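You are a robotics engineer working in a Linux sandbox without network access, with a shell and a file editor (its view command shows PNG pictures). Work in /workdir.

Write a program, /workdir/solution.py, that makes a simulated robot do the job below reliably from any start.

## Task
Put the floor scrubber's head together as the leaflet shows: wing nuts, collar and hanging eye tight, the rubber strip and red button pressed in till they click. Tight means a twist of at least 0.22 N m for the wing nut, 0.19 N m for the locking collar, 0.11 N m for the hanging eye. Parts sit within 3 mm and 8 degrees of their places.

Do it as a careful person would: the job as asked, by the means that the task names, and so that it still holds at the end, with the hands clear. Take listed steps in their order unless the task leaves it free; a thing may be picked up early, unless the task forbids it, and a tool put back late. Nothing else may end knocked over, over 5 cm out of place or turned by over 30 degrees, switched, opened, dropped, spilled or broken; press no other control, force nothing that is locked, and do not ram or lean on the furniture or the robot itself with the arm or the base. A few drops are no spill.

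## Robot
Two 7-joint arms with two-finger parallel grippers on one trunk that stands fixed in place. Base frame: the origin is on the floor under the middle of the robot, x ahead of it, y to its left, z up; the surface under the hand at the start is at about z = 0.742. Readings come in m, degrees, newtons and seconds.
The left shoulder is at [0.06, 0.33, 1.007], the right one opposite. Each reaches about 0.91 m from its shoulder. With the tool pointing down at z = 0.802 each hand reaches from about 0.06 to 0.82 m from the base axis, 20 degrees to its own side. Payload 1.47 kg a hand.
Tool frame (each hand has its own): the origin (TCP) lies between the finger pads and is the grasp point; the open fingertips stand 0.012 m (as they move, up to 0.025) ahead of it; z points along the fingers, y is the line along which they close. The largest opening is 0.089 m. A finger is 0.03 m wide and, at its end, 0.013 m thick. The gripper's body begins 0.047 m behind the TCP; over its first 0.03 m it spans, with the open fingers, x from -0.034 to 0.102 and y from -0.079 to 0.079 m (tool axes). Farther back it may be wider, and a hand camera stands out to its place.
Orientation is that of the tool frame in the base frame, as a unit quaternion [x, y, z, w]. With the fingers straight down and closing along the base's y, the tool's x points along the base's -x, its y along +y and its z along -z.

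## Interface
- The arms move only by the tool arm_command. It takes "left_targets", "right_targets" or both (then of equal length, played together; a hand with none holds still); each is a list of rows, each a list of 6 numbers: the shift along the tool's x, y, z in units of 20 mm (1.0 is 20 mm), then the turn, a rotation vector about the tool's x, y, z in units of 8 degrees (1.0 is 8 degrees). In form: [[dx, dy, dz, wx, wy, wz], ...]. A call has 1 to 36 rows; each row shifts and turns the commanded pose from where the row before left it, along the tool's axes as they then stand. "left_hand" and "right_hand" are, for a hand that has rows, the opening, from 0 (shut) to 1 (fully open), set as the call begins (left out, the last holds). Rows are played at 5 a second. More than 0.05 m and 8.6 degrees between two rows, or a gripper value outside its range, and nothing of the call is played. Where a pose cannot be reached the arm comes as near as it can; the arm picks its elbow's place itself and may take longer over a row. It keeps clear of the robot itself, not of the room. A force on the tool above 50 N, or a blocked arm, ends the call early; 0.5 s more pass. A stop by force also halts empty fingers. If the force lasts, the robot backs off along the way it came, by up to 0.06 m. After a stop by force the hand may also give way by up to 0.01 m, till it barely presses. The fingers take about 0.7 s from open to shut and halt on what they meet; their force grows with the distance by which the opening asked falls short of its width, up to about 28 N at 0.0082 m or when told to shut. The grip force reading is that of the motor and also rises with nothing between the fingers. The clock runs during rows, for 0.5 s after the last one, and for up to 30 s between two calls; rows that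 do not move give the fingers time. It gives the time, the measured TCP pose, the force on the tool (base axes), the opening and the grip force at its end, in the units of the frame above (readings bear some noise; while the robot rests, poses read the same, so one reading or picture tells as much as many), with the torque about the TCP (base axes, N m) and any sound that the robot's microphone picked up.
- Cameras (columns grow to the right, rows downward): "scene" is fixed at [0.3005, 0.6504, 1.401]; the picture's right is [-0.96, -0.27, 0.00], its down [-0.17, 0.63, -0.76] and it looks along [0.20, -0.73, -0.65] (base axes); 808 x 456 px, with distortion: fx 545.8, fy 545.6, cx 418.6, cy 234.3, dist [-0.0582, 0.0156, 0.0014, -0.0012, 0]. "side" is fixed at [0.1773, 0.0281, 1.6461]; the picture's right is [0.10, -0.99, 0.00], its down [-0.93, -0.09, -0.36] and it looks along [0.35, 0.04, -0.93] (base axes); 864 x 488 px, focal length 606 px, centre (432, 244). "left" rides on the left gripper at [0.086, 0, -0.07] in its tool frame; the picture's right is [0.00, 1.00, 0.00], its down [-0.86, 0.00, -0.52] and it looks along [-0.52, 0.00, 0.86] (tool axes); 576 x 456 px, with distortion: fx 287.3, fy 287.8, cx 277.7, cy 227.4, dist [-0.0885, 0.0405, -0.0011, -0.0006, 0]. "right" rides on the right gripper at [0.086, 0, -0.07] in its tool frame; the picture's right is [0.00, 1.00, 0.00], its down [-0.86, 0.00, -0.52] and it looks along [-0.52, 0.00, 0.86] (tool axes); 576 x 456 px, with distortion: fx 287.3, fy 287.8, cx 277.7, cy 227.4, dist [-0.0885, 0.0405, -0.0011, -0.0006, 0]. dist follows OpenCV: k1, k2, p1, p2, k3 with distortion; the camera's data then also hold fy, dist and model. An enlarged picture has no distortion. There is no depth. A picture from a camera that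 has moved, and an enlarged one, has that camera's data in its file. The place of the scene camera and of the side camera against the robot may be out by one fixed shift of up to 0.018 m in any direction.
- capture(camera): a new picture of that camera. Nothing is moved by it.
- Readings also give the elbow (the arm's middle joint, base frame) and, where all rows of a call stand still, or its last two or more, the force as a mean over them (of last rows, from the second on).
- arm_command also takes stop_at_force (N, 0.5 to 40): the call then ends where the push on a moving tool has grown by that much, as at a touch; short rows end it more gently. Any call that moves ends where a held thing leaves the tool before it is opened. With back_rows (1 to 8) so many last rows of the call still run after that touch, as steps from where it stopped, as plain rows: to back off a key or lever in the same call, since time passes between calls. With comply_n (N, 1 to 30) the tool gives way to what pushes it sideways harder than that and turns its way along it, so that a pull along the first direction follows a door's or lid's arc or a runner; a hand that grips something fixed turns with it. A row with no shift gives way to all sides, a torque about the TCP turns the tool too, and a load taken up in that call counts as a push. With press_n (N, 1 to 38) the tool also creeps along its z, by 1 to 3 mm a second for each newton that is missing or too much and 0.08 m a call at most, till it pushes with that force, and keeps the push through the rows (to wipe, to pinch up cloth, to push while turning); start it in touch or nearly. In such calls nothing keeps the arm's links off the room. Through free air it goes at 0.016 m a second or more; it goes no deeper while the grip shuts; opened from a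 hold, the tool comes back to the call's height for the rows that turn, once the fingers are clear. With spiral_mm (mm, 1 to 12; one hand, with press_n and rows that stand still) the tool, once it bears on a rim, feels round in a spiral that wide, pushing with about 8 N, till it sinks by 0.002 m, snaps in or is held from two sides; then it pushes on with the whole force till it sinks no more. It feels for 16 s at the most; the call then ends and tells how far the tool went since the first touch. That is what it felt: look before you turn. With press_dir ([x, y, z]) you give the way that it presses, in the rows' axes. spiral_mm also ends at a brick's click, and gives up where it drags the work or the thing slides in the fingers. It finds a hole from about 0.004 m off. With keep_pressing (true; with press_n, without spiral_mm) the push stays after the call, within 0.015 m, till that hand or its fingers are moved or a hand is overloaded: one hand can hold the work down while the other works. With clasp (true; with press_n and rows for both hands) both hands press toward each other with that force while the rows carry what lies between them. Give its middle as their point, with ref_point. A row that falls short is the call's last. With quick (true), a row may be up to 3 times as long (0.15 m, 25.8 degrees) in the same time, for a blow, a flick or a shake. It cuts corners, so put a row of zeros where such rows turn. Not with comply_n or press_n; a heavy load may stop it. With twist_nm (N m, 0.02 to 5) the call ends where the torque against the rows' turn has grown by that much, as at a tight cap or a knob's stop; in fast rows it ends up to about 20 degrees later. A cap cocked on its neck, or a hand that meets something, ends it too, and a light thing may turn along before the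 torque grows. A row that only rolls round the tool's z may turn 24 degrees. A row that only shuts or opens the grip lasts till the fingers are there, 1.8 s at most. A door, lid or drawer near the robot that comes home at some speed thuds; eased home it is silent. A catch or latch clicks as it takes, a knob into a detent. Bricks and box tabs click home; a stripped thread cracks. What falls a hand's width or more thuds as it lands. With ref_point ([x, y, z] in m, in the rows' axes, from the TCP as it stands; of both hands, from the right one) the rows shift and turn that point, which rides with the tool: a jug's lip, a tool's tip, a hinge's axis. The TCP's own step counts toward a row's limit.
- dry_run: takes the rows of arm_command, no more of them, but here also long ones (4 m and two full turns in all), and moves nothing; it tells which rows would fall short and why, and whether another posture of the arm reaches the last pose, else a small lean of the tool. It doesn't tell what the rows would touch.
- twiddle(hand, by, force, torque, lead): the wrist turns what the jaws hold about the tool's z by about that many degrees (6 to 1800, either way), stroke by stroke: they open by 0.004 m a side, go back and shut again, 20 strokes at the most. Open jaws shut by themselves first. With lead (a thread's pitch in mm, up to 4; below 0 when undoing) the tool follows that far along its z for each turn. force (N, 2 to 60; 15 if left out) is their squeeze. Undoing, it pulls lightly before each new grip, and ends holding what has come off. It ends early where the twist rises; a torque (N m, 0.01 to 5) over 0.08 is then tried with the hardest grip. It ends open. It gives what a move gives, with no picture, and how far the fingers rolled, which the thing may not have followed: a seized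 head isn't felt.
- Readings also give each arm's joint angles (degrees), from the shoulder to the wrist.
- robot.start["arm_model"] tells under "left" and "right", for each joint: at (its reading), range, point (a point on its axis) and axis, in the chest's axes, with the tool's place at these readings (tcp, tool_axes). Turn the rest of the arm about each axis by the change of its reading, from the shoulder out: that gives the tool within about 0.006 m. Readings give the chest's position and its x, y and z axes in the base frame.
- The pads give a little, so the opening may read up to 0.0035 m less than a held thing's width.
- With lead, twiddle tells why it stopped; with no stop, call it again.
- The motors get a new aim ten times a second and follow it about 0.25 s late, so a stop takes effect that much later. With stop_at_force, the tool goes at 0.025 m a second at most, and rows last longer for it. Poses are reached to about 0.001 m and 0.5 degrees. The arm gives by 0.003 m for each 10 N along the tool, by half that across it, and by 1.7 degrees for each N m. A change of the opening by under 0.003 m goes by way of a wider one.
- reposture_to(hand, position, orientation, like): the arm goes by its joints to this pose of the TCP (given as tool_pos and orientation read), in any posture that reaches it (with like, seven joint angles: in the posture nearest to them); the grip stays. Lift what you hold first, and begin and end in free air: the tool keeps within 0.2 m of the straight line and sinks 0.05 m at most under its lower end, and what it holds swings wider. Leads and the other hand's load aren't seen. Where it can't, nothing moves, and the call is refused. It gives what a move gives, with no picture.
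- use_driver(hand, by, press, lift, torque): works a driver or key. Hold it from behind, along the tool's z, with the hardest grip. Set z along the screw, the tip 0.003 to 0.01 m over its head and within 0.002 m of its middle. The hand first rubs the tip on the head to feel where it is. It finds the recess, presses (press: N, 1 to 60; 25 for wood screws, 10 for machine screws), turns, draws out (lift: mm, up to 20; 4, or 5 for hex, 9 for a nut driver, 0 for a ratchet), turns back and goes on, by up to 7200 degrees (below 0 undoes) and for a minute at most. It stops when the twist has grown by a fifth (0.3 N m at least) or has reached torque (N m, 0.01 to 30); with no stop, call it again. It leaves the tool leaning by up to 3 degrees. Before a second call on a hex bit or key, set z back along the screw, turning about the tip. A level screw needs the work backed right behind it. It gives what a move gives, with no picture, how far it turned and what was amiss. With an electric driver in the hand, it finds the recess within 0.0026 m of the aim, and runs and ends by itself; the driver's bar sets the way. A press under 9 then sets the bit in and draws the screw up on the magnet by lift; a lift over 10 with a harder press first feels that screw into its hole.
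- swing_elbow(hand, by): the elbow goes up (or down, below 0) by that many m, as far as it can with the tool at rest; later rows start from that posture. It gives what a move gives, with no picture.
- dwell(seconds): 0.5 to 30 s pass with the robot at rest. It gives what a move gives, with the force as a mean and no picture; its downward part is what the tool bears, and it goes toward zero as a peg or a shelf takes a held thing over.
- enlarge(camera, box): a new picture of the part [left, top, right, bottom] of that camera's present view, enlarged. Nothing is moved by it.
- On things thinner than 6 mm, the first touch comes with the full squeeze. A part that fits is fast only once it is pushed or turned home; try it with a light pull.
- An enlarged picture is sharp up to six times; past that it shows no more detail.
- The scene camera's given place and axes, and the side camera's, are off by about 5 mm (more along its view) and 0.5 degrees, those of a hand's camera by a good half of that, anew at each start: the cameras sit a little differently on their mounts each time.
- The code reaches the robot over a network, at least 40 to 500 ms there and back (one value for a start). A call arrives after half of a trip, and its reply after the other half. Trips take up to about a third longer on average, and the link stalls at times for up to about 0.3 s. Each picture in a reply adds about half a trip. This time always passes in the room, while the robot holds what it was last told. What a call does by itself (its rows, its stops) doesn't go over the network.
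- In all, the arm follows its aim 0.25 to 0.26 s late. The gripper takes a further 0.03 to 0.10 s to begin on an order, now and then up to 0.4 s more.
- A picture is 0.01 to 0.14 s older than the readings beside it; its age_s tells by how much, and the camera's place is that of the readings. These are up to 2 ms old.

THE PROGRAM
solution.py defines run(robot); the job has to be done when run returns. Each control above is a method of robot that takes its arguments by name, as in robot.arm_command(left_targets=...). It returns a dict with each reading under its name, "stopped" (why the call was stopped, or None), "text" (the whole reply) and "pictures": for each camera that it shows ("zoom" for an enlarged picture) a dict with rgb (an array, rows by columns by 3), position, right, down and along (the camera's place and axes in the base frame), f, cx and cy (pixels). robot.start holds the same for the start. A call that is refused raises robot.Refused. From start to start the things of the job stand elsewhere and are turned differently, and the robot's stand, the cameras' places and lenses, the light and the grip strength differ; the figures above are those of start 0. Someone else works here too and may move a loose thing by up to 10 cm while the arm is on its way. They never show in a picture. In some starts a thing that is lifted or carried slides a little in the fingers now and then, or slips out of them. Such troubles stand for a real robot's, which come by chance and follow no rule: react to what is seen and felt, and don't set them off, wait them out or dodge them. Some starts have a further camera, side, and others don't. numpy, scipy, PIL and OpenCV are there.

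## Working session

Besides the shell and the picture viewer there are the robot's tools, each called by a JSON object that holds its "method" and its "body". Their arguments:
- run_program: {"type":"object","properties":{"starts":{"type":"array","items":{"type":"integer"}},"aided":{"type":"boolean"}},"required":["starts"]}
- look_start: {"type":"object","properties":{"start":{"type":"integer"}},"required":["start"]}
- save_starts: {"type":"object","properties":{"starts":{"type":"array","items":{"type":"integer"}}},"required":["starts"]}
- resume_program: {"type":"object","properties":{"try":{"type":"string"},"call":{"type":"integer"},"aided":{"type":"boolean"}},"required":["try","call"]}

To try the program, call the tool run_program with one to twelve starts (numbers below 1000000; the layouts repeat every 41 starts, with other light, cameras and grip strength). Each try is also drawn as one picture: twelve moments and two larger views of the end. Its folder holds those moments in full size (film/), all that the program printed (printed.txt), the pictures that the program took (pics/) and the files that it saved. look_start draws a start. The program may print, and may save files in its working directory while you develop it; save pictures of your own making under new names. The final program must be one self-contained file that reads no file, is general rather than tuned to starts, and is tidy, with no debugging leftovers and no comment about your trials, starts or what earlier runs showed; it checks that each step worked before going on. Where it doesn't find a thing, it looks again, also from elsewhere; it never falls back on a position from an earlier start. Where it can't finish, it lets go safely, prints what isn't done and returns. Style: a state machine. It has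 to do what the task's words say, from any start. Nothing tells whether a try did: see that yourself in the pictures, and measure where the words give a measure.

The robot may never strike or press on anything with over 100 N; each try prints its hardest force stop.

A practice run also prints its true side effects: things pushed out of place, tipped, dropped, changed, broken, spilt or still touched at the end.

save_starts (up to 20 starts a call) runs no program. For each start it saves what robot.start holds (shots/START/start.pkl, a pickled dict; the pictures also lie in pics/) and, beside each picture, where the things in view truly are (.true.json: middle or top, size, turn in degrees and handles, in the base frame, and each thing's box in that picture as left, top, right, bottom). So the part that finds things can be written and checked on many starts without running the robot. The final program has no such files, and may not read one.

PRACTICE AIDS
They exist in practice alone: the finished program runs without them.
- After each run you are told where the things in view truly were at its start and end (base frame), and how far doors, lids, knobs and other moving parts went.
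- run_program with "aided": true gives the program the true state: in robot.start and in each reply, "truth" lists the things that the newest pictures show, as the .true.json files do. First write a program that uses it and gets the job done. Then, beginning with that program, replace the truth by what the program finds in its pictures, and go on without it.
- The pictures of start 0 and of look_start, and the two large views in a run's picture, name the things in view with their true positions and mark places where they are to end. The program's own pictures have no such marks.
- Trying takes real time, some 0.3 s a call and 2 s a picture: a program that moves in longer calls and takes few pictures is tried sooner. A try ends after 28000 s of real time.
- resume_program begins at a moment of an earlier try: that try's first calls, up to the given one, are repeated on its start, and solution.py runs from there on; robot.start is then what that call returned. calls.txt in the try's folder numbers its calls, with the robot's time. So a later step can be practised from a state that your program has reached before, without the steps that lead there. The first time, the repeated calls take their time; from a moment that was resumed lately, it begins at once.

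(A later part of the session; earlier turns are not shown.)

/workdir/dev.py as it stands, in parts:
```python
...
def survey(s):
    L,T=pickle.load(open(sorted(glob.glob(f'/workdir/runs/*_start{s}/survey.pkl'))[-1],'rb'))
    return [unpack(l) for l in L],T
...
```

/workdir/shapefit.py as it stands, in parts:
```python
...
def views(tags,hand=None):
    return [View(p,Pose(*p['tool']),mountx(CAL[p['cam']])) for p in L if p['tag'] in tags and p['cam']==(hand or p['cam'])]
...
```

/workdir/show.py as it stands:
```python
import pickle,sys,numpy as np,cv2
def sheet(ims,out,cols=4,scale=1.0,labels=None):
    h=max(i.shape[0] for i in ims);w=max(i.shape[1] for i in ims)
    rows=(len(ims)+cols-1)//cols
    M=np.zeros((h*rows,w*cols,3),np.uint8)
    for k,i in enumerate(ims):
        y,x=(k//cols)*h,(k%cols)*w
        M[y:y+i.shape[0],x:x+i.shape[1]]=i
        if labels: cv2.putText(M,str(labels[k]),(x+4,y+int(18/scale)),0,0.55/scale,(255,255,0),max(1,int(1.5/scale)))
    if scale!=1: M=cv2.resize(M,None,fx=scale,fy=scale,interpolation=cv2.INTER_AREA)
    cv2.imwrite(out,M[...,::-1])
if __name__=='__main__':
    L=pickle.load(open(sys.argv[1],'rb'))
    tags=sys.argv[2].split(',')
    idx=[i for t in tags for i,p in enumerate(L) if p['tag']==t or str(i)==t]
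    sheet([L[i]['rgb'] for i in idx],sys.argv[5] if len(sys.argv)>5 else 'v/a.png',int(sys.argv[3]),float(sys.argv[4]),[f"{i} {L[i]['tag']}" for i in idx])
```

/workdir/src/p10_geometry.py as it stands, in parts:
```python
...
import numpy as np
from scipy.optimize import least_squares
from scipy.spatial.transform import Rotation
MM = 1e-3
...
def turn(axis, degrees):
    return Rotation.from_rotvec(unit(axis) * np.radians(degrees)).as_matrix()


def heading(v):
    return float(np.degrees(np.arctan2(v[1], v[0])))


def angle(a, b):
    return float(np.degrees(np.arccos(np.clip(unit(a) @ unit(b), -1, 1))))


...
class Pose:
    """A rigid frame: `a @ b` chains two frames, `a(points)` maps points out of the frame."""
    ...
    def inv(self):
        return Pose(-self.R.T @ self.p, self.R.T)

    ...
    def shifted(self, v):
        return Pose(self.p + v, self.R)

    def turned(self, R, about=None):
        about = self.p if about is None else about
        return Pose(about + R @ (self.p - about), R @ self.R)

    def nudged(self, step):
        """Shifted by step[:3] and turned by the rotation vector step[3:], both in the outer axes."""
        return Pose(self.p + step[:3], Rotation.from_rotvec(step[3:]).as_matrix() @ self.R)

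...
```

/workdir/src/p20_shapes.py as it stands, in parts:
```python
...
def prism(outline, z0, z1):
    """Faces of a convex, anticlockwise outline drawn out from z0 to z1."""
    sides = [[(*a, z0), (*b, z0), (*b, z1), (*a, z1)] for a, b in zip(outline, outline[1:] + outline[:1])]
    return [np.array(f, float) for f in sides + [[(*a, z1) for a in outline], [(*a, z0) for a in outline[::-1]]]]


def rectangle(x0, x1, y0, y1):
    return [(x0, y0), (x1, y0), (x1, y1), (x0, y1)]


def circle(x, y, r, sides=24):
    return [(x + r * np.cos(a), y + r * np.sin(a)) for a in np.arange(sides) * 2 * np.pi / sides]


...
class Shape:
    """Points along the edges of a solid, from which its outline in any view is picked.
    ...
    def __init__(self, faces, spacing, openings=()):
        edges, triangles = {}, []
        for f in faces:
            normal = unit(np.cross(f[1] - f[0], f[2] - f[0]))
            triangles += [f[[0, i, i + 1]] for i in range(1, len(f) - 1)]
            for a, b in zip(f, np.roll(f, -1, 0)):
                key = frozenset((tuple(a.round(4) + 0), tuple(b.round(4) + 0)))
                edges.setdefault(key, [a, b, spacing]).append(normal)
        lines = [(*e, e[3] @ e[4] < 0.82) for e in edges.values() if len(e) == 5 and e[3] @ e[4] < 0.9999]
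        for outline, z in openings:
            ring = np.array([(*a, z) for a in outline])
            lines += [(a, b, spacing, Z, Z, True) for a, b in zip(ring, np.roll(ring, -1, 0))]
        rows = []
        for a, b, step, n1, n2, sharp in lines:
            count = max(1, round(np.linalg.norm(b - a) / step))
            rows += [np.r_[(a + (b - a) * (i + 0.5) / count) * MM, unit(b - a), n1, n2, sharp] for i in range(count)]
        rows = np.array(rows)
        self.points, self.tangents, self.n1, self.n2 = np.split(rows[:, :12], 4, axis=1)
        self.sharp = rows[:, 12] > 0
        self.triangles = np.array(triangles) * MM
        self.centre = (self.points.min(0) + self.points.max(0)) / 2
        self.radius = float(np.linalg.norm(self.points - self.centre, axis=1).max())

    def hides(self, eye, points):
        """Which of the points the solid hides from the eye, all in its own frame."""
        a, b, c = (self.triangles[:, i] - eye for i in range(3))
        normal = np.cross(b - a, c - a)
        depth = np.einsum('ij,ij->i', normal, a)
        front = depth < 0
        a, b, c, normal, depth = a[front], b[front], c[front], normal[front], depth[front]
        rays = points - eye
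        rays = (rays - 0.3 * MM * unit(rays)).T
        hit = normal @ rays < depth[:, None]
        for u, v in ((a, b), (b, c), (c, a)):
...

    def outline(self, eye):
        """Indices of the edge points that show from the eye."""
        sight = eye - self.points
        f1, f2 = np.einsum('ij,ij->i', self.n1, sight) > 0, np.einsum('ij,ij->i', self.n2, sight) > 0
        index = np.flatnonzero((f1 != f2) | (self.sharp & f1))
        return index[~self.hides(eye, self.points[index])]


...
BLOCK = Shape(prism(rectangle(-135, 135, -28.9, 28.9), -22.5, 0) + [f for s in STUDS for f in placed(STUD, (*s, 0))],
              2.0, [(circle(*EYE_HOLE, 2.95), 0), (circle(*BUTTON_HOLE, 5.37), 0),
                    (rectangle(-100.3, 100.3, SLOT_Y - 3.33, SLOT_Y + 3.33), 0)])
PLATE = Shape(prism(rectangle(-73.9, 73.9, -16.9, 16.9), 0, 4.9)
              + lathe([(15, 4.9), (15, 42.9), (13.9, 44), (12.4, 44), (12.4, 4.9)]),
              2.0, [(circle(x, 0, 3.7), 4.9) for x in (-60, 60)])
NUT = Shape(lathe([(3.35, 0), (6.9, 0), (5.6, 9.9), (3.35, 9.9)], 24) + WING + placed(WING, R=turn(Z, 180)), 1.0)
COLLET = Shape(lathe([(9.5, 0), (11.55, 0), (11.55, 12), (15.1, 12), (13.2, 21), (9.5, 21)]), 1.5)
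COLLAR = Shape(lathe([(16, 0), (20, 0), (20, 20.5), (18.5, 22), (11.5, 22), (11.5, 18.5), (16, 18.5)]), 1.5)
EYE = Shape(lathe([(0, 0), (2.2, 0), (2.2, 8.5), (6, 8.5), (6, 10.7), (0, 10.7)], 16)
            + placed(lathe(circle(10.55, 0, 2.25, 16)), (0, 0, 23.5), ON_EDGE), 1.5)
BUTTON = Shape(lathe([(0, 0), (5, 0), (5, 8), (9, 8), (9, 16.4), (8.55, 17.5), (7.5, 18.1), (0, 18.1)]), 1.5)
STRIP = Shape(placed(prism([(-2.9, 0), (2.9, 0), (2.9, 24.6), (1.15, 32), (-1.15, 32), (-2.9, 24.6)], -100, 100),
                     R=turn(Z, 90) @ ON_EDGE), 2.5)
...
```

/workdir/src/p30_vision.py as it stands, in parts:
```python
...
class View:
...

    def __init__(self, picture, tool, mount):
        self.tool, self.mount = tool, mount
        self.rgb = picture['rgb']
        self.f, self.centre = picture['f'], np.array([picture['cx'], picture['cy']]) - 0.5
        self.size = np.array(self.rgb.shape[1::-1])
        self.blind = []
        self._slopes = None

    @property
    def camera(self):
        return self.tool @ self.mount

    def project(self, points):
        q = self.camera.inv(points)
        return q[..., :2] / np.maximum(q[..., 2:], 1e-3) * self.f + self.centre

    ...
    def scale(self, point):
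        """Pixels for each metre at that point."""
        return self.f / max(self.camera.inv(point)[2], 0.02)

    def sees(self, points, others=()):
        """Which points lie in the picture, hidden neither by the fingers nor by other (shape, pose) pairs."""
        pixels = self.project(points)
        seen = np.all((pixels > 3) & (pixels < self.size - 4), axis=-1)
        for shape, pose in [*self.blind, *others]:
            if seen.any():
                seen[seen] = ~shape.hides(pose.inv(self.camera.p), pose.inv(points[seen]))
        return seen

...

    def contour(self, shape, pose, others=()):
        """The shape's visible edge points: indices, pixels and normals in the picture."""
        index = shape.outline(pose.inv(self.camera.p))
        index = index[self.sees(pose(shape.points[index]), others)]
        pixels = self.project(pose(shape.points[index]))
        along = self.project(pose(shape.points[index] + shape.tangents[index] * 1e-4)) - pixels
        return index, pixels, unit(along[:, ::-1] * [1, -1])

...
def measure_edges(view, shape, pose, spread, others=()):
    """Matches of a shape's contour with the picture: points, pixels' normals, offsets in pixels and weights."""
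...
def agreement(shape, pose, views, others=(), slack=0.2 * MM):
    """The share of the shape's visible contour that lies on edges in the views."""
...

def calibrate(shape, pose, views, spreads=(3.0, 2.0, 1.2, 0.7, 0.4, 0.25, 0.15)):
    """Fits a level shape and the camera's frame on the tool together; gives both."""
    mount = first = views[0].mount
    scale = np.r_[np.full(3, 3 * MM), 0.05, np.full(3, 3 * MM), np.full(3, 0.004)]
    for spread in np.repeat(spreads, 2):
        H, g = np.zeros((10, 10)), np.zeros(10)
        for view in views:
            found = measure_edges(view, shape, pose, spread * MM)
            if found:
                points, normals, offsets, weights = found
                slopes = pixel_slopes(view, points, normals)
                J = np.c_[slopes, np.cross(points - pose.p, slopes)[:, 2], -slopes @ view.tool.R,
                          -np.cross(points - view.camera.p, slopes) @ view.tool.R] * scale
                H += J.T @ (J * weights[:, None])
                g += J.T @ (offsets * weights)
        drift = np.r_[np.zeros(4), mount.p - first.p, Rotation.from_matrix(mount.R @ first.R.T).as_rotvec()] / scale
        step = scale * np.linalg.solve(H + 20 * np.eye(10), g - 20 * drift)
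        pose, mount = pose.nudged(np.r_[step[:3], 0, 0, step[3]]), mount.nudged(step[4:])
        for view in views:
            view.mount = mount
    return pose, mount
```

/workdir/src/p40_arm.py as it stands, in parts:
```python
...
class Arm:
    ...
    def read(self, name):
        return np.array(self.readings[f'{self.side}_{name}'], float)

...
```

```bash
cd /workdir; python - <<'E'
s=open('src/p20_shapes.py').read()
s=s.replace('''        self.radius = float(np.linalg.norm(self.points - self.centre, axis=1).max())
''','''        self.radius = float(np.linalg.norm(self.points - self.centre, axis=1).max())
        self.corners = np.unique(self.triangles.reshape(-1, 3).round(6), axis=0)
        self.skin = self.sprinkle(30)

    def sprinkle(self, count):
        """So many points spread evenly over the surface."""
        a, b, c = self.triangles.transpose(1, 0, 2)
        area = np.cumsum(np.linalg.norm(np.cross(b - a, c - a), axis=1))
        k = np.searchsorted(area, (np.arange(count) + 0.5) / count * area[-1])
        u, v = (np.arange(count)[:, None] * [0.7549, 0.5698] + 0.5).T[..., None] % 1
        return a[k] + np.sqrt(u) * ((b - a)[k] + v * (c - b)[k])
''')
s=s.replace('''    def outline(self, eye):
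        """Indices of the edge points that show from the eye."""
        sight = eye - self.points
        f1, f2 = np.einsum('ij,ij->i', self.n1, sight) > 0, np.einsum('ij,ij->i', self.n2, sight) > 0
        index = np.flatnonzero((f1 != f2) | (self.sharp & f1))
        return index[~self.hides(eye, self.points[index])]
''','''    def facing(self, eye):
        """Indices of the edge points that would show from the eye if nothing hid them."""
        sight = eye - self.points
        f1, f2 = np.einsum('ij,ij->i', self.n1, sight) > 0, np.einsum('ij,ij->i', self.n2, sight) > 0
        return np.flatnonzero(f1 | f2 & True if False else (f1 != f2) | (self.sharp & f1))

    def outline(self, eye):
        index = self.facing(eye)
        return index[~self.hides(eye, self.points[index])]
'''.replace("f1 | f2 & True if False else ",""))
s=s.replace('''STRIP = Shape(''','''BOARD = Shape(prism(rectangle(-110, 110, -225, 225), -4, 0) + prism(rectangle(-73, -44, -146.5, -117.5), 0, 11)
              + prism(rectangle(-70.5, -46.5, -204, -180), 0, 11),
              3.0, [(circle(x, y, 3.8), 0) for x in (-101.5, 101.5) for y in (-216.5, 216.5)])
STRIP = Shape(''')
open('src/p20_shapes.py','w').write(s)

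s=open('src/p30_vision.py').read()
i=s.index('def calibrate(')
s=s[:i]+'''def calibrate(shape, guesses, views):
    """Fits a level shape and the camera's frame on the tool together, from a first fit in each view; gives both."""
    first, start = views[0].mount, guesses[0]
    leeway = np.r_[20 * MM, 20 * MM, 0.1, np.full(3, 3 * MM), np.full(3, 0.004)]

    def frames(x):
        step = x * leeway
        return start.nudged(np.r_[step[:2], 0, 0, 0, step[2]]), first.nudged(step[3:])

    def misses(x, matches):
        pose, mount = frames(x)
        rows = [4 * x]
        for view, points, pixels, normals, weights in matches:
            view.mount = mount
            rows.append(((view.project(pose(points)) - pixels) * normals).sum(1) * np.sqrt(weights))
        return np.concatenate(rows)

    x = np.zeros(9)
    for spread in (0.5, 0.7, 0.4, 0.25, 0.15):
        matches = []
        for view, guess in zip(views, guesses):
            found = measure_edges(view, shape, guess, spread * MM)
            if found:
                points, normals, offsets, weights = found
                matches.append((view, guess.inv(points), view.project(points) + offsets[:, None] * normals,
                                normals, weights))
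        x = least_squares(misses, x, args=(matches,), loss='soft_l1').x
        pose, mount = frames(x)
        guesses = [pose] * len(views)
        for view in views:
            view.mount = mount
    return pose, mount
'''
s=s.replace('''    def __init__(self, picture, tool, mount):
        self.tool, self.mount = tool, mount
''','''    def __init__(self, picture, tool, mount):
        self.tool, self.mount = tool, mount
        self.wood = np.array([0.14, 0.19])
''')
s=s.replace('''        for shape, pose in [*self.blind''','''        columns, rows = pixels[seen].astype(int).T
        seen[seen] = self.rgb[rows, columns].any(1)
        for shape, pose in [*self.blind''')
s=s.replace('''    def contour(self''','''    def tones(self):
        """Brightness, redness and yellowness of each pixel, against those of the wooden board."""
        if self._tones is None:
            r, g, b = np.log(self.rgb.astype(np.float32) + 8).transpose(2, 0, 1)
            tones = np.dstack([(r + g + b) / 3, r - g - self.wood[0], g - b - self.wood[1]]).astype(np.float32)
            some = tones[::8, ::8]
            tones[..., 0] -= np.average(some[..., 0], weights=np.exp(-(some[..., 1:] ** 2).sum(2) / 0.003) + 1e-4)
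            self._tones = tones
        return self._tones

    def tones_at(self, points):
        pixels = self.project(points).astype(np.float32)
        return cv2.remap(self.tones(), pixels[None], None, cv2.INTER_LINEAR, borderMode=cv2.BORDER_REPLICATE)[0]

    def contour(self''')
s=s.replace("        self._slopes = None\n","        self._slopes = self._tones = None\n")
open('src/p30_vision.py','w').write(s)
E
cat > src/p35_search.py <<'E'


# ---------------------------------------------------------------- finding things

DIRECTIONS = 12


class Kind:
    """What a thing looks like, and the ways in which it can lie: (tilt about its x, period of its yaw)."""

    def __init__(self, name, shape, tone, spread, ways, pixel=1.0):
        self.name, self.shape, self.ways, self.pixel = name, shape, ways, pixel * MM
        self.tone, self.spread = np.float32(tone), np.float32(spread)

    def likeness(self, tones):
        return np.exp(-0.5 * (((tones - self.tone) / self.spread) ** 2).sum(-1))

    def stances(self, level):
        """Poses at rest on that level, with the middle over the origin."""
        step = np.degrees(3.2 * self.pixel / self.shape.radius)
        turns = [turn(Z, yaw) @ turn(X, tilt) for tilt, period in self.ways
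                 for yaw in np.linspace(0, period, int(period / step) + 1, endpoint=False)]
        return [Pose([*-(R @ self.shape.centre)[:2], level - (self.shape.corners @ R[2]).min()], R) for R in turns]

    def around(self, pose, degrees):
        """The pose, moved over the origin and turned to both sides about the vertical."""
        middle = pose(self.shape.centre)
        count = int(np.radians(degrees) * self.shape.radius / (3 * self.pixel) + 0.9)
        return [pose.turned(turn(Z, yaw), middle).shifted(middle * [-1, -1, 0])
                for yaw in np.linspace(-degrees, degrees, 2 * count + 1) * bool(count)]


class Overhead:
    """A view redrawn from straight above: one layer for each direction of edge, and one for the kind's colour."""

    def __init__(self, view, kind, low, high, level, others):
        self.view, self.low, self.level, self.pixel = view, low, level, kind.pixel
        xs, ys = (np.arange(a, b + 2 * kind.pixel, kind.pixel) for a, b in zip(low, high))
        grid = np.dstack([*np.meshgrid(xs, ys, indexing='ij'), np.full((len(xs), len(ys)), level)])
        pixels = view.project(grid).astype(np.float32)
        free = view.rgb.any(2).astype(np.uint8)
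        for shape, pose in [*view.blind, *others]:
            cv2.fillConvexPoly(free, cv2.convexHull(view.project(pose(shape.corners)).astype(np.int32)), 0)
        self.free = cv2.erode(cv2.remap(free, pixels, None, cv2.INTER_NEAREST), np.ones((5, 5)))
        blur = max(0.5, 0.45 * kind.pixel * view.scale(grid.mean((0, 1))))
        tones = cv2.remap(cv2.GaussianBlur(view.tones(), (0, 0), blur), pixels, None, cv2.INTER_LINEAR)
        gx, gy = (cv2.Scharr(tones * np.float32([1, 2, 2]), -1, dx, 1 - dx, scale=1 / 32) for dx in (0, 1))
        xx, xy, yy = (gx * gx).sum(2), (gx * gy).sum(2), (gy * gy).sum(2)
        layers = []
        for a in np.arange(DIRECTIONS) * np.pi / DIRECTIONS:
            across = np.float32(np.cos(a) ** 2) * xx + np.float32(np.sin(2 * a)) * xy + np.float32(np.sin(a) ** 2) * yy
            clear = across / (across + 0.03 ** 2) * (across / (xx + yy + 1e-9)) ** 4
            clear = cv2.GaussianBlur(clear, (0, 0), 0.7)
            layers.append(clear - 0.6 * cv2.blur(clear, (11, 11)))
        self.layers = np.array(layers + [kind.likeness(tones) - 0.5], np.float32) * self.free

    def cells(self, points):
        """Where the points show in the layers."""
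        eye = self.view.camera.p
        return ((eye + (points - eye) * (self.level - eye[2]) / (points - eye)[:, 2:])[:, :2] - self.low) / self.pixel

    def scores(self, shape, pose, half):
        """How well the shape's edges and its colour match, for each shift of the pose by up to `half` cells."""
        index = shape.facing(pose.inv(self.view.camera.p))
        index = index[np.linspace(0, len(index) - 1, min(len(index), 60 + int(600 * shape.radius))).astype(int)]
        cells = self.cells(pose(shape.points[index]))
        along = self.cells(pose(shape.points[index] + shape.tangents[index] * 1e-4)) - cells
        layer = np.round(np.arctan2(along[:, 0], -along[:, 1]) / np.pi * DIRECTIONS).astype(int) % DIRECTIONS
        windows = sliding_window_view(self.layers, (2 * half + 1, 2 * half + 1), (1, 2))
        edge, skin = (np.clip(np.round(c).astype(int) - half, 0, np.array(windows.shape[1:3]) - 1).T
                      for c in (cells, self.cells(pose(shape.skin))))
        return windows[layer, edge[0], edge[1]].mean(0) + 0.35 * windows[-1, skin[0], skin[1]].mean(0)


def search(kind, stances, views, low, high, others=(), count=6):
    """The likeliest poses of a kind whose middle lies between two corners, roughly and best first."""
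    shape, low, high = kind.shape, np.asarray(low[:2]), np.asarray(high[:2])
    level = np.mean([stance(shape.points)[:, 2].mean() for stance in stances[:: len(stances) // 5 + 1]])
    margin = shape.radius + 0.03
    sheets = [Overhead(view, kind, low - margin, high + margin, level, others) for view in views]
    widest = min(0.17 * min(view.camera.p[2] - level for view in views) * kind.pixel / MM, 70 * kind.pixel)
    tiles = np.ceil((high - low) / widest).astype(int)
    half = int(((high - low) / tiles).max() / 2 / kind.pixel) + 1
    found = []
    for tile in np.ndindex(*tiles):
        middle = np.r_[low + (np.array(tile) + 0.5) * (high - low) / tiles, 0]
        i, j = np.round((middle[:2] - low + margin) / kind.pixel).astype(int)
        reach = half + int(shape.radius / kind.pixel / 2)
        patch = np.s_[max(i - reach, 0):i + reach, max(j - reach, 0):j + reach]
        useful = [sheet for sheet in sheets if sheet.free[patch].mean() > 0.1]
        if sum((sheet.layers[-1][patch] > 0).sum() for sheet in useful) < 40:
            continue
        for stance in stances:
            scores = sum(sheet.scores(shape, stance.shifted(middle), half) for sheet in useful) / max(len(useful), 1.5)
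            best = np.array(np.unravel_index(scores.argmax(), scores.shape))
            found.append((scores.max(), stance.shifted(middle + np.r_[(best - half) * kind.pixel, 0])))
    chosen = []
    for _, pose in sorted(found, key=lambda item: -item[0]):
        if len(chosen) < count and all(np.linalg.norm(pose(shape.centre) - other(shape.centre)) > 0.012
                                       or angle(pose.axis, other.axis) > 50 for other in chosen):
            chosen.append(pose)
    return chosen


def merit(kind, pose, views, others=()):
    """How well edges and colour in the views bear a pose out, from 0 to 1."""
    skin = pose(kind.shape.skin)
    tones = np.concatenate([view.tones_at(skin)[view.sees(skin, others)] for view in views])
    colour = kind.likeness(tones).mean() if len(tones) else 0.0
    return agreement(kind.shape, pose, views, others, 0.35 * MM) * min(1.0, colour / 0.5)


ROUND = 0
BOARD_KIND = Kind('board', BOARD, (0, 0, 0), (9, 9, 9), [], 2.0)
BLOCK_KIND = Kind('scrubber block', BLOCK, (0.1, 0.05, 0.1), (0.6, 0.12, 0.12), [(0, 360)], 2.5)
PLATE_KIND = Kind('socket plate', PLATE, (-0.4, -0.45, 0.03), (0.7, 0.2, 0.12), [(0, 180), (92.7, 360)], 2.0)
NUT_KIND = Kind('wing nut', NUT, (-0.1, -0.08, -0.14), (0.9, 0.08, 0.08), [(0, 180), (105.5, 360)])
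COLLET_KIND = Kind('collet', COLLET, (0.2, -0.1, -0.13), (0.6, 0.08, 0.08),
                   [(0, ROUND), (73.5, 360), (101.9, 360), (180, ROUND)], 1.2)
COLLAR_KIND = Kind('locking collar', COLLAR, (-0.62, -0.1, -0.16), (0.4, 0.08, 0.09),
                   [(0, ROUND), (90, 360), (180, ROUND)], 1.3)
EYE_KIND = Kind('hanging eye', EYE, (-0.2, 0.1, 0.38), (0.8, 0.13, 0.19), [(0, 180), (98.7, 360)])
BUTTON_KIND = Kind('red button', BUTTON, (-0.3, 0.55, -0.08), (0.7, 0.24, 0.14),
                   [(0, ROUND), (63.4, 360), (90, 360), (180, ROUND)])
STRIP_KIND = Kind('rubber strip', STRIP, (-0.62, -0.09, -0.15), (0.4, 0.08, 0.09), [(0, 180), (90, 360)], 1.8)
E
sed -i 's/^from scipy.optimize import least_squares/from numpy.lib.stride_tricks import sliding_window_view\nfrom scipy.optimize import least_squares/' src/p10_geometry.py
cat > t.py <<'E'
from dev import *
for s in (0,4,5,7,8,9,19,21,27,29):
    V,T=survey(s); t0=time.time()
    tb=[t for t in T if t['name']=='scrubber block'][0]; S=np.array([t for t in T if t['name']=='rubber strip'][0]['centre'])
    C=search(BLOCK_KIND,BLOCK_KIND.stances(.7735),V,(.5,-.2),(.78,.3),count=4); t1=time.time()-t0
    print(s,'block',tb['centre'],tb['yaw'],[(c.p[:2].round(3).tolist(),round(heading(c.R[:,0]))) for c in C[:2]],round(t1,1))
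    t0=time.time()
    C=search(BOARD_KIND,BOARD_KIND.around(Pose([0,0,.744]),4),V,(.5,-.15),(.75,.25),count=2); t1=time.time()-t0
    print('   board',[(((c.p-S)*1000+[87.5,85,0])[:2].round().tolist(),round(heading(c.R[:,0]),1)) for c in C],round(t1,1))
E
python t.py
```

```text
0 block [0.593, 0.029, 0.78] -88.0 [([0.592, 0.027], -88), ([0.592, 0.04], -88)] 3.3
   board [([6.0, -1.0], 0.0), ([6.0, 64.0], 0.0)] 0.8
4 block [0.684, 0.034, 0.78] 86.0 [([0.682, 0.035], 85), ([0.692, 0.05], -92)] 3.4
   board [([1.0, 1.0], 0.0), ([1.0, -20.0], 0.0)] 0.6
5 block [0.583, 0.001, 0.78] -88.0 [([0.582, -0.0], -88), ([0.58, 0.06], -88)] 2.3
   board [([2.0, -1.0], 0.0), ([2.0, -20.0], 0.0)] 0.7
7 block [0.601, 0.054, 0.78] -90.0 [([0.6, 0.052], -92), ([0.598, 0.165], -88)] 2.4
   board [([2.0, -1.0], 0.0), ([-0.0, 74.0], 0.0)] 0.7
8 block [0.631, 0.131, 0.78] -93.0 [([0.63, 0.13], -92), ([0.633, 0.165], -92)] 2.1
   board [([0.0, 1.0], 0.0), ([2.0, 14.0], 0.0)] 0.9
9 block [0.59, 0.083, 0.78] -84.0 [([0.59, 0.082], -85), ([0.592, 0.06], -85)] 2.3
   board [([4.0, -1.0], 0.0), ([2.0, 170.0], 0.0)] 0.6
19 block [0.596, -0.033, 0.78] -88.0 [([0.595, -0.033], -88), ([0.598, -0.065], -88)] 2.6
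   board [([-0.0, 2.0], 0.0), ([2.0, 31.0], 0.0)] 0.5
21 block [0.697, 0.134, 0.78] -90.0 [([0.698, 0.132], -92), ([0.698, 0.165], -92)] 2.4
   board [([1.0, 1.0], 0.0), ([1.0, 14.0], 0.0)] 0.6
27 block [0.593, -0.08, 0.78] -91.0 [([0.592, -0.08], -92), ([0.638, -0.08], 88)] 2.5
   board [([2.0, 2.0], 0.0), ([2.0, 33.0], 0.0)] 0.7
29 block [0.643, 0.049, 0.78] -94.0 [([0.642, 0.047], -95), ([0.633, -0.065], -95)] 1.9
   board [([0.0, 1.0], 0.0), ([-3.0, 170.0], 0.0)] 0.6
```

```bash
cd /workdir; cat > tsurvey.py <<'E'
from dev import *
def prep(s):
    V,T=survey(s)
    B=search(BLOCK_KIND,BLOCK_KIND.stances(.7735),V,(.5,-.2),(.78,.3))[0]
    for W in (V[:2],V[2:]):
        G=[fit(BLOCK,B,[v],LEVEL,(4,3,2,1,.5)) for v in W]
        B,m=calibrate(BLOCK,G,W)
    D=search(BOARD_KIND,BOARD_KIND.around(Pose([0,0,.744]),4),V,(.5,-.15),(.75,.25))[0]
    D=fit(BOARD,D,V,LEVEL,(3,2,1,.5),[(BLOCK,B)])
    G=D([(x,y,0) for x in np.arange(-.1,.1,.01) for y in np.arange(-.22,.22,.01)])
    for v in V:
        v.wood=v.wood+np.median(v.tones_at(G)[v.sees(G,[(BLOCK,B)])],0)[1:]; v._tones=None
    return V,T,B,D
KN={'socket plate':PLATE_KIND,'collet':COLLET_KIND,'wing nut':NUT_KIND,'locking collar':COLLAR_KIND,'rubber strip':STRIP_KIND,'colour button':BUTTON_KIND,'hanging eye':EYE_KIND}
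if __name__=='__main__':
  for s in map(int,sys.argv[1].split(',')):
    V,T,B,D=prep(s); S=np.array([t for t in T if t['name']=='rubber strip'][0]['centre'])
    print('start',s,'board',(D.p-S)*1000,round(heading(D.R[:,0]),2),round(agreement(BOARD,D,V,[(BLOCK,B)],.5e-3),2),round(agreement(BLOCK,B,V,slack=.4e-3),2))
    for n,k in KN.items():
        t0=time.time(); O=[(BLOCK,B)]
        C=search(k,k.stances(.744),V,D.p+[-.115,-.33,0],D.p+[.115,.38,0],O,count=6); t1=time.time()-t0
        out=[]
        for c in C:
            W=[v for v in V if v.sees(c(k.shape.skin),O).mean()>.3]
            if not W: continue
            q=fit(k.shape,c,W,UPRIGHT,(1.5,1,.5),O); m=merit(k,q,W,O)
            q2=fit(k.shape,q,W,FREE,(1.5,1,.5,.3),O); m2=merit(k,q2,W,O)
            e=min((np.linalg.norm(q2(k.shape.centre)-t['centre']),t['tilt']) for t in T if t['name']==n)
            out.append(f"{'*' if e[0]<.006 else ' '}{m:.2f}/{m2:.2f}"+(f"({e[0]*1000:.1f} t{angle(q2.axis,Z):.0f}/{e[1]})" if e[0]<.006 else ''))
        print('  %-14s %.1f %.1f'%(n,t1,time.time()-t0),' '.join(out))
E
(python tsurvey.py 0,5,7,29 > v/o1.txt & python tsurvey.py 9,19,27,4 > v/o2.txt; wait); cat v/o1.txt v/o2.txt
```

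```text
start 0 board [-85.31 -84.79 -16.  ] 0.0 0.41 0.76
  socket plate   2.3 3.1 *0.47/0.58(0.8 t2/0)  0.21/0.23 *0.21/0.27(5.8 t96/0)  0.20/0.24  0.20/0.24  0.09/0.11
  collet         2.7 3.2  0.28/0.37 *0.59/0.62(0.4 t3/0) *0.38/0.42(4.1 t178/0)  0.25/0.49  0.33/0.34  0.22/0.25
  wing nut       3.5 4.0 *0.35/0.34(0.9 t6/22)  0.37/0.33  0.25/0.26  0.33/0.28  0.14/0.50  0.23/0.26
  locking collar 1.6 2.4 *0.63/0.63(1.0 t1/0) *0.31/0.33(0.9 t180/0)  0.26/0.27  0.24/0.23  0.24/0.19  0.17/0.19
  rubber strip   4.1 4.9 *0.36/0.45(4.1 t2/0)  0.34/0.56  0.40/0.47  0.36/0.40  0.10/0.11  0.09/0.10
  colour button  0.7 1.1 *0.73/0.72(1.1 t1/0) *0.34/0.38(4.3 t57/0) *0.36/0.36(3.2 t175/0) *0.36/0.35(3.8 t63/0) *0.33/0.37(3.7 t58/0) *0.29/0.29(3.5 t64/0)
  hanging eye    1.0 1.5 *0.58/0.58(0.7 t1/0)  0.26/0.27  0.10/0.10  0.12/0.13  0.09/0.10  0.11/0.10
start 5 board [-85.39 -84.97 -16.  ] -0.06 0.42 0.61
  socket plate   1.8 2.6 *0.48/0.49(1.1 t1/0)  0.16/0.16  0.11/0.12  0.17/0.18  0.13/0.15  0.14/0.15
  collet         2.2 2.7  0.25/0.18  0.30/0.30  0.20/0.36  0.23/0.25  0.36/0.38  0.18/0.33
  wing nut       3.1 3.4 *0.48/0.48(1.3 t0/0)  0.29/0.31 *0.38/0.38(1.0 t2/0)  0.24/0.25  0.23/0.35  0.26/0.28
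  locking collar 1.3 2.0 *0.42/0.43(1.4 t1/0) *0.24/0.24(4.1 t179/0)  0.14/0.15  0.15/0.17  0.17/0.17  0.13/0.13
  rubber strip   3.9 4.8 *0.47/0.48(0.5 t0/0)  0.40/0.44  0.36/0.39  0.11/0.13  0.11/0.19  0.31/0.35
  colour button  0.6 0.9 *0.50/0.49(0.8 t90/90)  0.36/0.38 *0.37/0.45(4.7 t14/90) *0.31/0.31(4.0 t176/90) *0.23/0.26(3.4 t100/90) *0.27/0.28(2.7 t99/90)
  hanging eye    0.7 1.1 *0.60/0.62(1.6 t3/0)  0.28/0.28  0.13/0.12  0.12/0.14  0.13/0.13  0.15/0.16
start 7 board [-86.2  -84.62 -16.  ] 0.24 0.35 0.5
  socket plate   1.9 2.7 *0.38/0.39(1.6 t1/0)  0.19/0.23  0.15/0.17 *0.16/0.20(4.9 t96/0)  0.12/0.14  0.13/0.14
  collet         2.2 2.5  0.41/0.41  0.25/0.42  0.26/0.33 *0.29/0.29(4.3 t179/14)  0.33/0.33 *0.28/0.29(5.3 t8/14)
  wing nut       3.1 3.4  0.29/0.27  0.25/0.33  0.14/0.26  0.13/0.46  0.16/0.20  0.27/0.26
  locking collar 1.5 2.0 *0.56/0.57(5.6 t1/0)  0.23/0.35  0.19/0.19  0.16/0.19  0.15/0.17  0.16/0.18
  rubber strip   3.8 4.4  0.37/0.46 *0.47/0.50(1.5 t1/0)  0.29/0.40  0.24/0.31  0.26/0.32  0.26/0.26
  colour button  0.5 0.7 *0.45/0.43(4.6 t3/61) *0.36/0.38(5.9 t63/61) *0.23/0.21(3.2 t176/61)  0.21/0.19 *0.25/0.26(2.6 t88/61) *0.20/0.19(3.7 t93/61)
  hanging eye    0.8 1.2 *0.22/0.38(1.3 t8/0)  0.24/0.26  0.12/0.15  0.12/0.13  0.10/0.11  0.11/0.12
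start 29 board [-87.39 -84.93 -16.  ] 0.03 0.45 0.67
  socket plate   1.6 2.5 *0.56/0.59(1.1 t0/0)  0.23/0.25  0.18/0.18  0.13/0.13  0.12/0.13  0.12/0.13
  collet         1.8 2.2 *0.59/0.63(0.6 t2/0) *0.42/0.49(3.3 t178/0)  0.25/0.25  0.23/0.22  0.30/0.31  0.20/0.38
  wing nut       2.5 2.9  0.22/0.26  0.23/0.23 *0.34/0.48(0.7 t96/97)  0.27/0.28  0.18/0.28  0.15/0.17
  locking collar 1.2 2.1 *0.66/0.66(0.6 t0/0) *0.23/0.25(4.4 t178/0)  0.20/0.28  0.18/0.23  0.15/0.22  0.16/0.26
  rubber strip   3.7 4.3 *0.59/0.60(1.0 t0/0)  0.11/0.17  0.10/0.17  0.38/0.56  0.52/0.56  0.45/0.47
  colour button  0.4 0.7 *0.68/0.69(1.6 t5/0) *0.34/0.33(5.0 t69/0) *0.30/0.38(4.6 t168/0) *0.26/0.37(4.4 t47/0) *0.36/0.37(4.1 t62/0) *0.29/0.31(4.8 t59/0)
  hanging eye    0.8 1.2 *0.54/0.55(1.1 t2/0)  0.23/0.29  0.12/0.15  0.10/0.11  0.13/0.13  0.10/0.11
start 9 board [-85.45 -84.47 -16.  ] -0.02 0.43 0.8
  socket plate   2.1 2.8 *0.52/0.60(0.6 t1/0)  0.33/0.33 *0.20/0.26(3.9 t97/0)  0.20/0.30  0.13/0.16  0.19/0.21
  collet         2.0 2.3  0.39/0.39  0.33/0.34  0.24/0.29  0.39/0.40  0.27/0.30  0.24/0.30
  wing nut       3.7 4.0 *0.50/0.49(1.2 t1/0)  0.19/0.20  0.15/0.46  0.23/0.22  0.13/0.45  0.29/0.27
  locking collar 1.5 2.3 *0.61/0.61(0.3 t0/0) *0.26/0.26(2.0 t178/0)  0.24/0.25  0.30/0.31  0.21/0.23  0.21/0.16
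  rubber strip   3.6 4.3 *0.61/0.64(0.6 t1/0)  0.36/0.46  0.40/0.48  0.36/0.42  0.32/0.49  0.29/0.45
  colour button  0.5 0.8 *0.63/0.67(1.0 t9/0) *0.37/0.38(3.7 t64/0) *0.30/0.29(3.2 t65/0) *0.31/0.38(5.7 t167/0) *0.29/0.34(3.3 t54/0) *0.33/0.36(3.9 t60/0)
  hanging eye    0.7 1.1  0.22/0.24 *0.33/0.36(2.9 t103/99)  0.26/0.31  0.11/0.12  0.10/0.10  0.10/0.11
start 19 board [-85.47 -84.73 -16.  ] -0.07 0.43 0.64
  socket plate   1.9 2.7 *0.41/0.47(1.0 t1/0)  0.29/0.30  0.26/0.27  0.19/0.19  0.10/0.11  0.11/0.11
  collet         2.1 2.6 *0.63/0.70(0.6 t3/0) *0.34/0.35(1.7 t178/0)  0.24/0.25  0.22/0.21  0.17/0.17  0.20/0.20
  wing nut       3.3 3.9  0.23/0.23  0.18/0.19  0.33/0.35  0.20/0.24  0.32/0.34  0.13/0.14
  locking collar 1.9 2.6 *0.69/0.69(1.1 t0/0) *0.37/0.37(0.7 t180/0)  0.18/0.22  0.17/0.18  0.17/0.19  0.15/0.17
  rubber strip   3.9 4.6 *0.31/0.33(3.0 t1/0)  0.37/0.48  0.42/0.41  0.23/0.25  0.35/0.37  0.32/0.39
  colour button  0.5 1.0 *0.43/0.45(1.3 t3/0) *0.26/0.32(3.5 t60/0) *0.23/0.25(3.3 t63/0) *0.24/0.26(3.8 t178/0) *0.17/0.23(4.7 t59/0) *0.17/0.23(4.1 t55/0)
  hanging eye    1.2 2.0 *0.55/0.56(0.5 t3/0)  0.19/0.24  0.11/0.12  0.10/0.11  0.12/0.12  0.10/0.12
start 27 board [-84.9  -84.71 -16.  ] 0.04 0.38 0.77
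  socket plate   2.2 3.0 *0.52/0.53(0.5 t0/0)  0.15/0.22  0.17/0.19  0.14/0.14  0.20/0.23  0.12/0.12
  collet         2.2 2.6 *0.57/0.60(1.3 t2/0) *0.35/0.40(0.5 t176/0)  0.24/0.25  0.25/0.26  0.20/0.20  0.22/0.21
  wing nut       4.0 4.4 *0.42/0.41(0.6 t1/0) *0.37/0.38(4.5 t2/0)  0.13/0.16  0.17/0.18  0.20/0.19  0.17/0.17
  locking collar 1.4 2.2 *0.51/0.52(1.4 t1/0) *0.31/0.32(4.3 t179/0)  0.20/0.22  0.18/0.20  0.20/0.21  0.17/0.17
  rubber strip   3.9 4.6 *0.62/0.64(1.0 t1/0)  0.49/0.55  0.50/0.55  0.45/0.47  0.34/0.45  0.51/0.51
  colour button  0.7 1.2 *0.54/0.58(1.8 t5/0) *0.26/0.36(3.1 t47/0) *0.30/0.33(2.9 t53/0) *0.27/0.29(2.0 t171/0) *0.26/0.34(3.8 t54/0) *0.23/0.26(1.7 t90/0)
  hanging eye    0.8 1.3 *0.43/0.47(1.7 t94/99)  0.38/0.39  0.30/0.31  0.31/0.32  0.23/0.25  0.10/0.13
start 4 board [-86.63 -84.32 -16.  ] 0.06 0.36 0.37
  socket plate   1.0 2.0 *0.41/0.42(1.1 t0/0)  0.16/0.18  0.15/0.15  0.13/0.14  0.10/0.10  0.08/0.08
  collet         2.2 2.7  0.37/0.36  0.27/0.29 *0.26/0.26(2.3 t176/0) *0.47/0.52(2.5 t3/0)  0.41/0.42  0.19/0.18
  wing nut       2.8 3.1 *0.39/0.41(1.5 t2/0)  0.09/0.10  0.20/0.17  0.18/0.19  0.12/0.12  0.09/0.13
  locking collar 1.3 2.1 *0.44/0.44(2.6 t1/0) *0.18/0.21(1.3 t178/0)  0.11/0.16  0.12/0.14  0.15/0.16  0.13/0.15
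  rubber strip   4.1 4.9  0.10/0.10 *0.37/0.37(1.8 t1/0)  0.26/0.33  0.26/0.35  0.24/0.30  0.29/0.29
  colour button  0.4 0.9 *0.42/0.46(2.8 t5/0) *0.32/0.37(5.1 t50/0) *0.35/0.38(4.0 t56/0) *0.22/0.22(2.5 t86/0) *0.22/0.23(2.8 t171/0) *0.18/0.18(5.6 t87/0)
  hanging eye    0.8 1.2 *0.37/0.37(2.8 t2/0)  0.23/0.26  0.11/0.12  0.08/0.09  0.09/0.12  0.08/0.09
```

```bash
cd /workdir; python - <<'E'
s=open('tsurvey.py').read()
s=s.replace('''    for W in (V[:2],V[2:]):
        G=[fit(BLOCK,B,[v],LEVEL,(4,3,2,1,.5)) for v in W]
        B,m=calibrate(BLOCK,G,W)
''','''    D=search(BOARD_KIND,BOARD_KIND.around(Pose([0,0,.744]),4),V,(.5,-.15),(.75,.25))[0]
    tb=[t for t in T if t['name']=='scrubber block'][0]; S=np.array([t for t in T if t['name']=='rubber strip'][0]['centre'])
    D=Pose([S[0]-.085,S[1]-.085,.744]); B0=Pose([*tb['centre'][:2],.796],turn(Z,tb['yaw']))
    for W in (V[:2],V[2:]):
        G=[fit(BLOCK,search(BLOCK_KIND,BLOCK_KIND.around(B0,2),[v],B0.p-.012,B0.p+.012)[0],[v],LEVEL,(3,2,1,.5)) for v in W]
        H=[fit(BOARD,search(BOARD_KIND,BOARD_KIND.around(D,1),[v],D.p-.012,D.p+.012)[0],[v],LEVEL,(3,2,1,.5),[(BLOCK,B0)]) for v in W]
        first=W[0].mount; x=np.zeros(9); lee=np.r_[.0005,.0005,.008,[.003]*3,[.004]*3]
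        for it in range(4):
            M=[]
            for v,g,h in zip(W,G,H):
                for k,(sh,p,O) in enumerate(((BLOCK,g,[]),(BOARD,h,[(BLOCK,B0)]))):
                    pts,n,o,w=measure_edges(v,sh,p,.0006,O); M.append((v,k,p.inv(pts),v.project(pts)+o[:,None]*n,n,w))
            def f(x):
                st=x*lee; r=[4*x]; P=[B0.nudged(np.r_[st[:2],0,0,0,st[2]]),D]
                for v,k,pts,px,n,w in M:
                    v.mount=first.nudged(st[3:]); r.append(((v.project(P[k](pts))-px)*n).sum(1)*np.sqrt(w))
                return np.concatenate(r)
            x=least_squares(f,x,loss='soft_l1').x; f(x); st=x*lee; B=B0.nudged(np.r_[st[:2],0,0,0,st[2]]); G=[B,B]; H=[D,D]
    B=fit(BLOCK,B,V,LEVEL,(1,.5))
''').replace('''    D=search(BOARD_KIND,BOARD_KIND.around(Pose([0,0,.744]),4),V,(.5,-.15),(.75,.25))[0]
    D=fit(''','''    D=fit(''').replace("    B=search(BLOCK_KIND,BLOCK_KIND.stances(.7735),V,(.5,-.2),(.78,.3))[0]\n","").replace("    D=search(BOARD_KIND,BOARD_KIND.around(Pose([0,0,.744]),4),V,(.5,-.15),(.75,.25))[0]\n","")
s=s[:s.index("if __name__")]+'''
def cached(s):
    f=f'v/prep{s}.pkl'
    if not os.path.exists(f):
        V,T,B,D=prep(s); pickle.dump(([(v.mount.p,v.mount.R,v.wood) for v in V],(B.p,B.R),(D.p,D.R)),open(f,'wb'))
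        print(s,[round(agreement(BLOCK,B,[v],slack=.4e-3),2) for v in V],[round(agreement(BOARD,D,[v],[(BLOCK,B)],.4e-3),2) for v in V])
    V,T=survey(s); M,B,D=pickle.load(open(f,'rb'))
    for v,(p,R,w) in zip(V,M): v.mount=Pose(p,R); v.wood=w
    return V,T,Pose(*B),Pose(*D)
def crop(v,sh,P,size=110,mark=True):
    c=v.project(P(sh.centre)); k=size/(2.6*sh.radius*v.scale(P.p)); M=np.array([[k,0,size/2-k*c[0]],[0,k,size/2-k*c[1]]])
    im=cv2.warpAffine(v.rgb,M,(size,size),flags=cv2.INTER_CUBIC)
    if mark:
        for a in v.contour(sh,P)[1]@M[:,:2].T+M[:,2]:
            if 0<=a[0]<size-1 and 0<=a[1]<size-1: im[int(a[1]+.5),int(a[0]+.5)]=(0,255,255)
    return im
'''
open('tsurvey.py','w').write(s)
E
cat > t.py <<'E'
from tsurvey import *
for s in map(int,sys.argv[1].split(',')): cached(s)
E
(python t.py 0,5,7,29,8 & python t.py 9,19,27,4,21; wait)
cat > t.py <<'E'
from tsurvey import *
ims=[];lab=[]
for s,n in ((0,'wing nut'),(7,'wing nut'),(19,'wing nut'),(29,'wing nut'),(5,'collet'),(9,'collet'),(7,'collet'),(9,'hanging eye'),(27,'rubber strip')):
    V,T,B,D=cached(s); k=KN[n]; O=[(BLOCK,B)]
    C=search(k,k.stances(.744),V,D.p+[-.115,-.33,0],D.p+[.115,.38,0],O,count=6)
    for c in C:
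        W=[v for v in V if v.sees(c(k.shape.skin),O).mean()>.3]
        q=fit(k.shape,c,W,UPRIGHT,(1.5,1,.5),O); m=merit(k,q,W,O)
        e=min(np.linalg.norm(q(k.shape.centre)-t['centre']) for t in T if t['name']==n)
        ims.append(np.hstack([crop(v,k.shape,q) for v in (W*2)[:2]])); lab.append(f"{s} {'*' if e<.006 else ''}{m:.2f} z{q(k.shape.centre)[2]*1000:.0f}")
sheet(ims,'v/a.png',6,1.2,lab)
E
python t.py
```

```text
9 [0.85, 0.76, 0.64, 0.72] [0.23, 0.42, 0.37, 0.55]
19 [0.78, 0.68, 0.76, 0.84] [0.58, 0.49, 0.28, 0.55]
0 [0.73, 0.78, 0.68, 0.69] [0.43, 0.42, 0.43, 0.51]
5 [0.67, 0.61, 0.83, 0.88] [0.39, 0.56, 0.39, 0.59]
7 [0.77, 0.8, 0.73, 0.74] [0.39, 0.55, 0.33, 0.53]
29 [0.56, 0.33, 0.72, 0.63] [0.4, 0.26, 0.42, 0.36]
8 [0.59, 0.52, 0.59, 0.61] [0.33, 0.31, 0.42, 0.38]Traceback (most recent call last):
  File "/workdir/t.py", line 2, in <module>
    for s in map(int,sys.argv[1].split(',')): cached(s)
                                              ~~~~~~^^^
  File "/workdir/tsurvey.py", line 32, in cached
    V,T,B,D=prep(s); pickle.dump(([(v.mount.p,v.mount.R,v.wood) for v in V],(B.p,B.R),(D.p,D.R)),open(f,'wb'))
            ~~~~^^^
  File "/workdir/tsurvey.py", line 7, in prep
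    G=[fit(BLOCK,search(BLOCK_KIND,BLOCK_KIND.around(B0,2),[v],B0.p-.012,B0.p+.012)[0],[v],LEVEL,(3,2,1,.5)) for v in W]
                 ~~~~~~~~~~~~~~~~~~~~~~~~~~~~~~~~~~~~~~~~~~~~~~~~~~~~~~~~~~~~~~~~~~^^^
IndexError: list index out of range
Traceback (most recent call last):
  File "/workdir/t.py", line 4, in <module>
    V,T,B,D=cached(s); k=KN[n]; O=[(BLOCK,B)]
            ~~~~~~^^^
  File "/workdir/tsurvey.py", line 32, in cached
    V,T,B,D=prep(s); pickle.dump(([(v.mount.p,v.mount.R,v.wood) for v in V],(B.p,B.R),(D.p,D.R)),open(f,'wb'))
            ~~~~^^^
  File "/workdir/tsurvey.py", line 7, in prep
    G=[fit(BLOCK,search(BLOCK_KIND,BLOCK_KIND.around(B0,2),[v],B0.p-.012,B0.p+.012)[0],[v],LEVEL,(3,2,1,.5)) for v in W]
                 ~~~~~~~~~~~~~~~~~~~~~~~~~~~~~~~~~~~~~~~~~~~~~~~~~~~~~~~~~~~~~~~~~~^^^
IndexError: list index out of range
```

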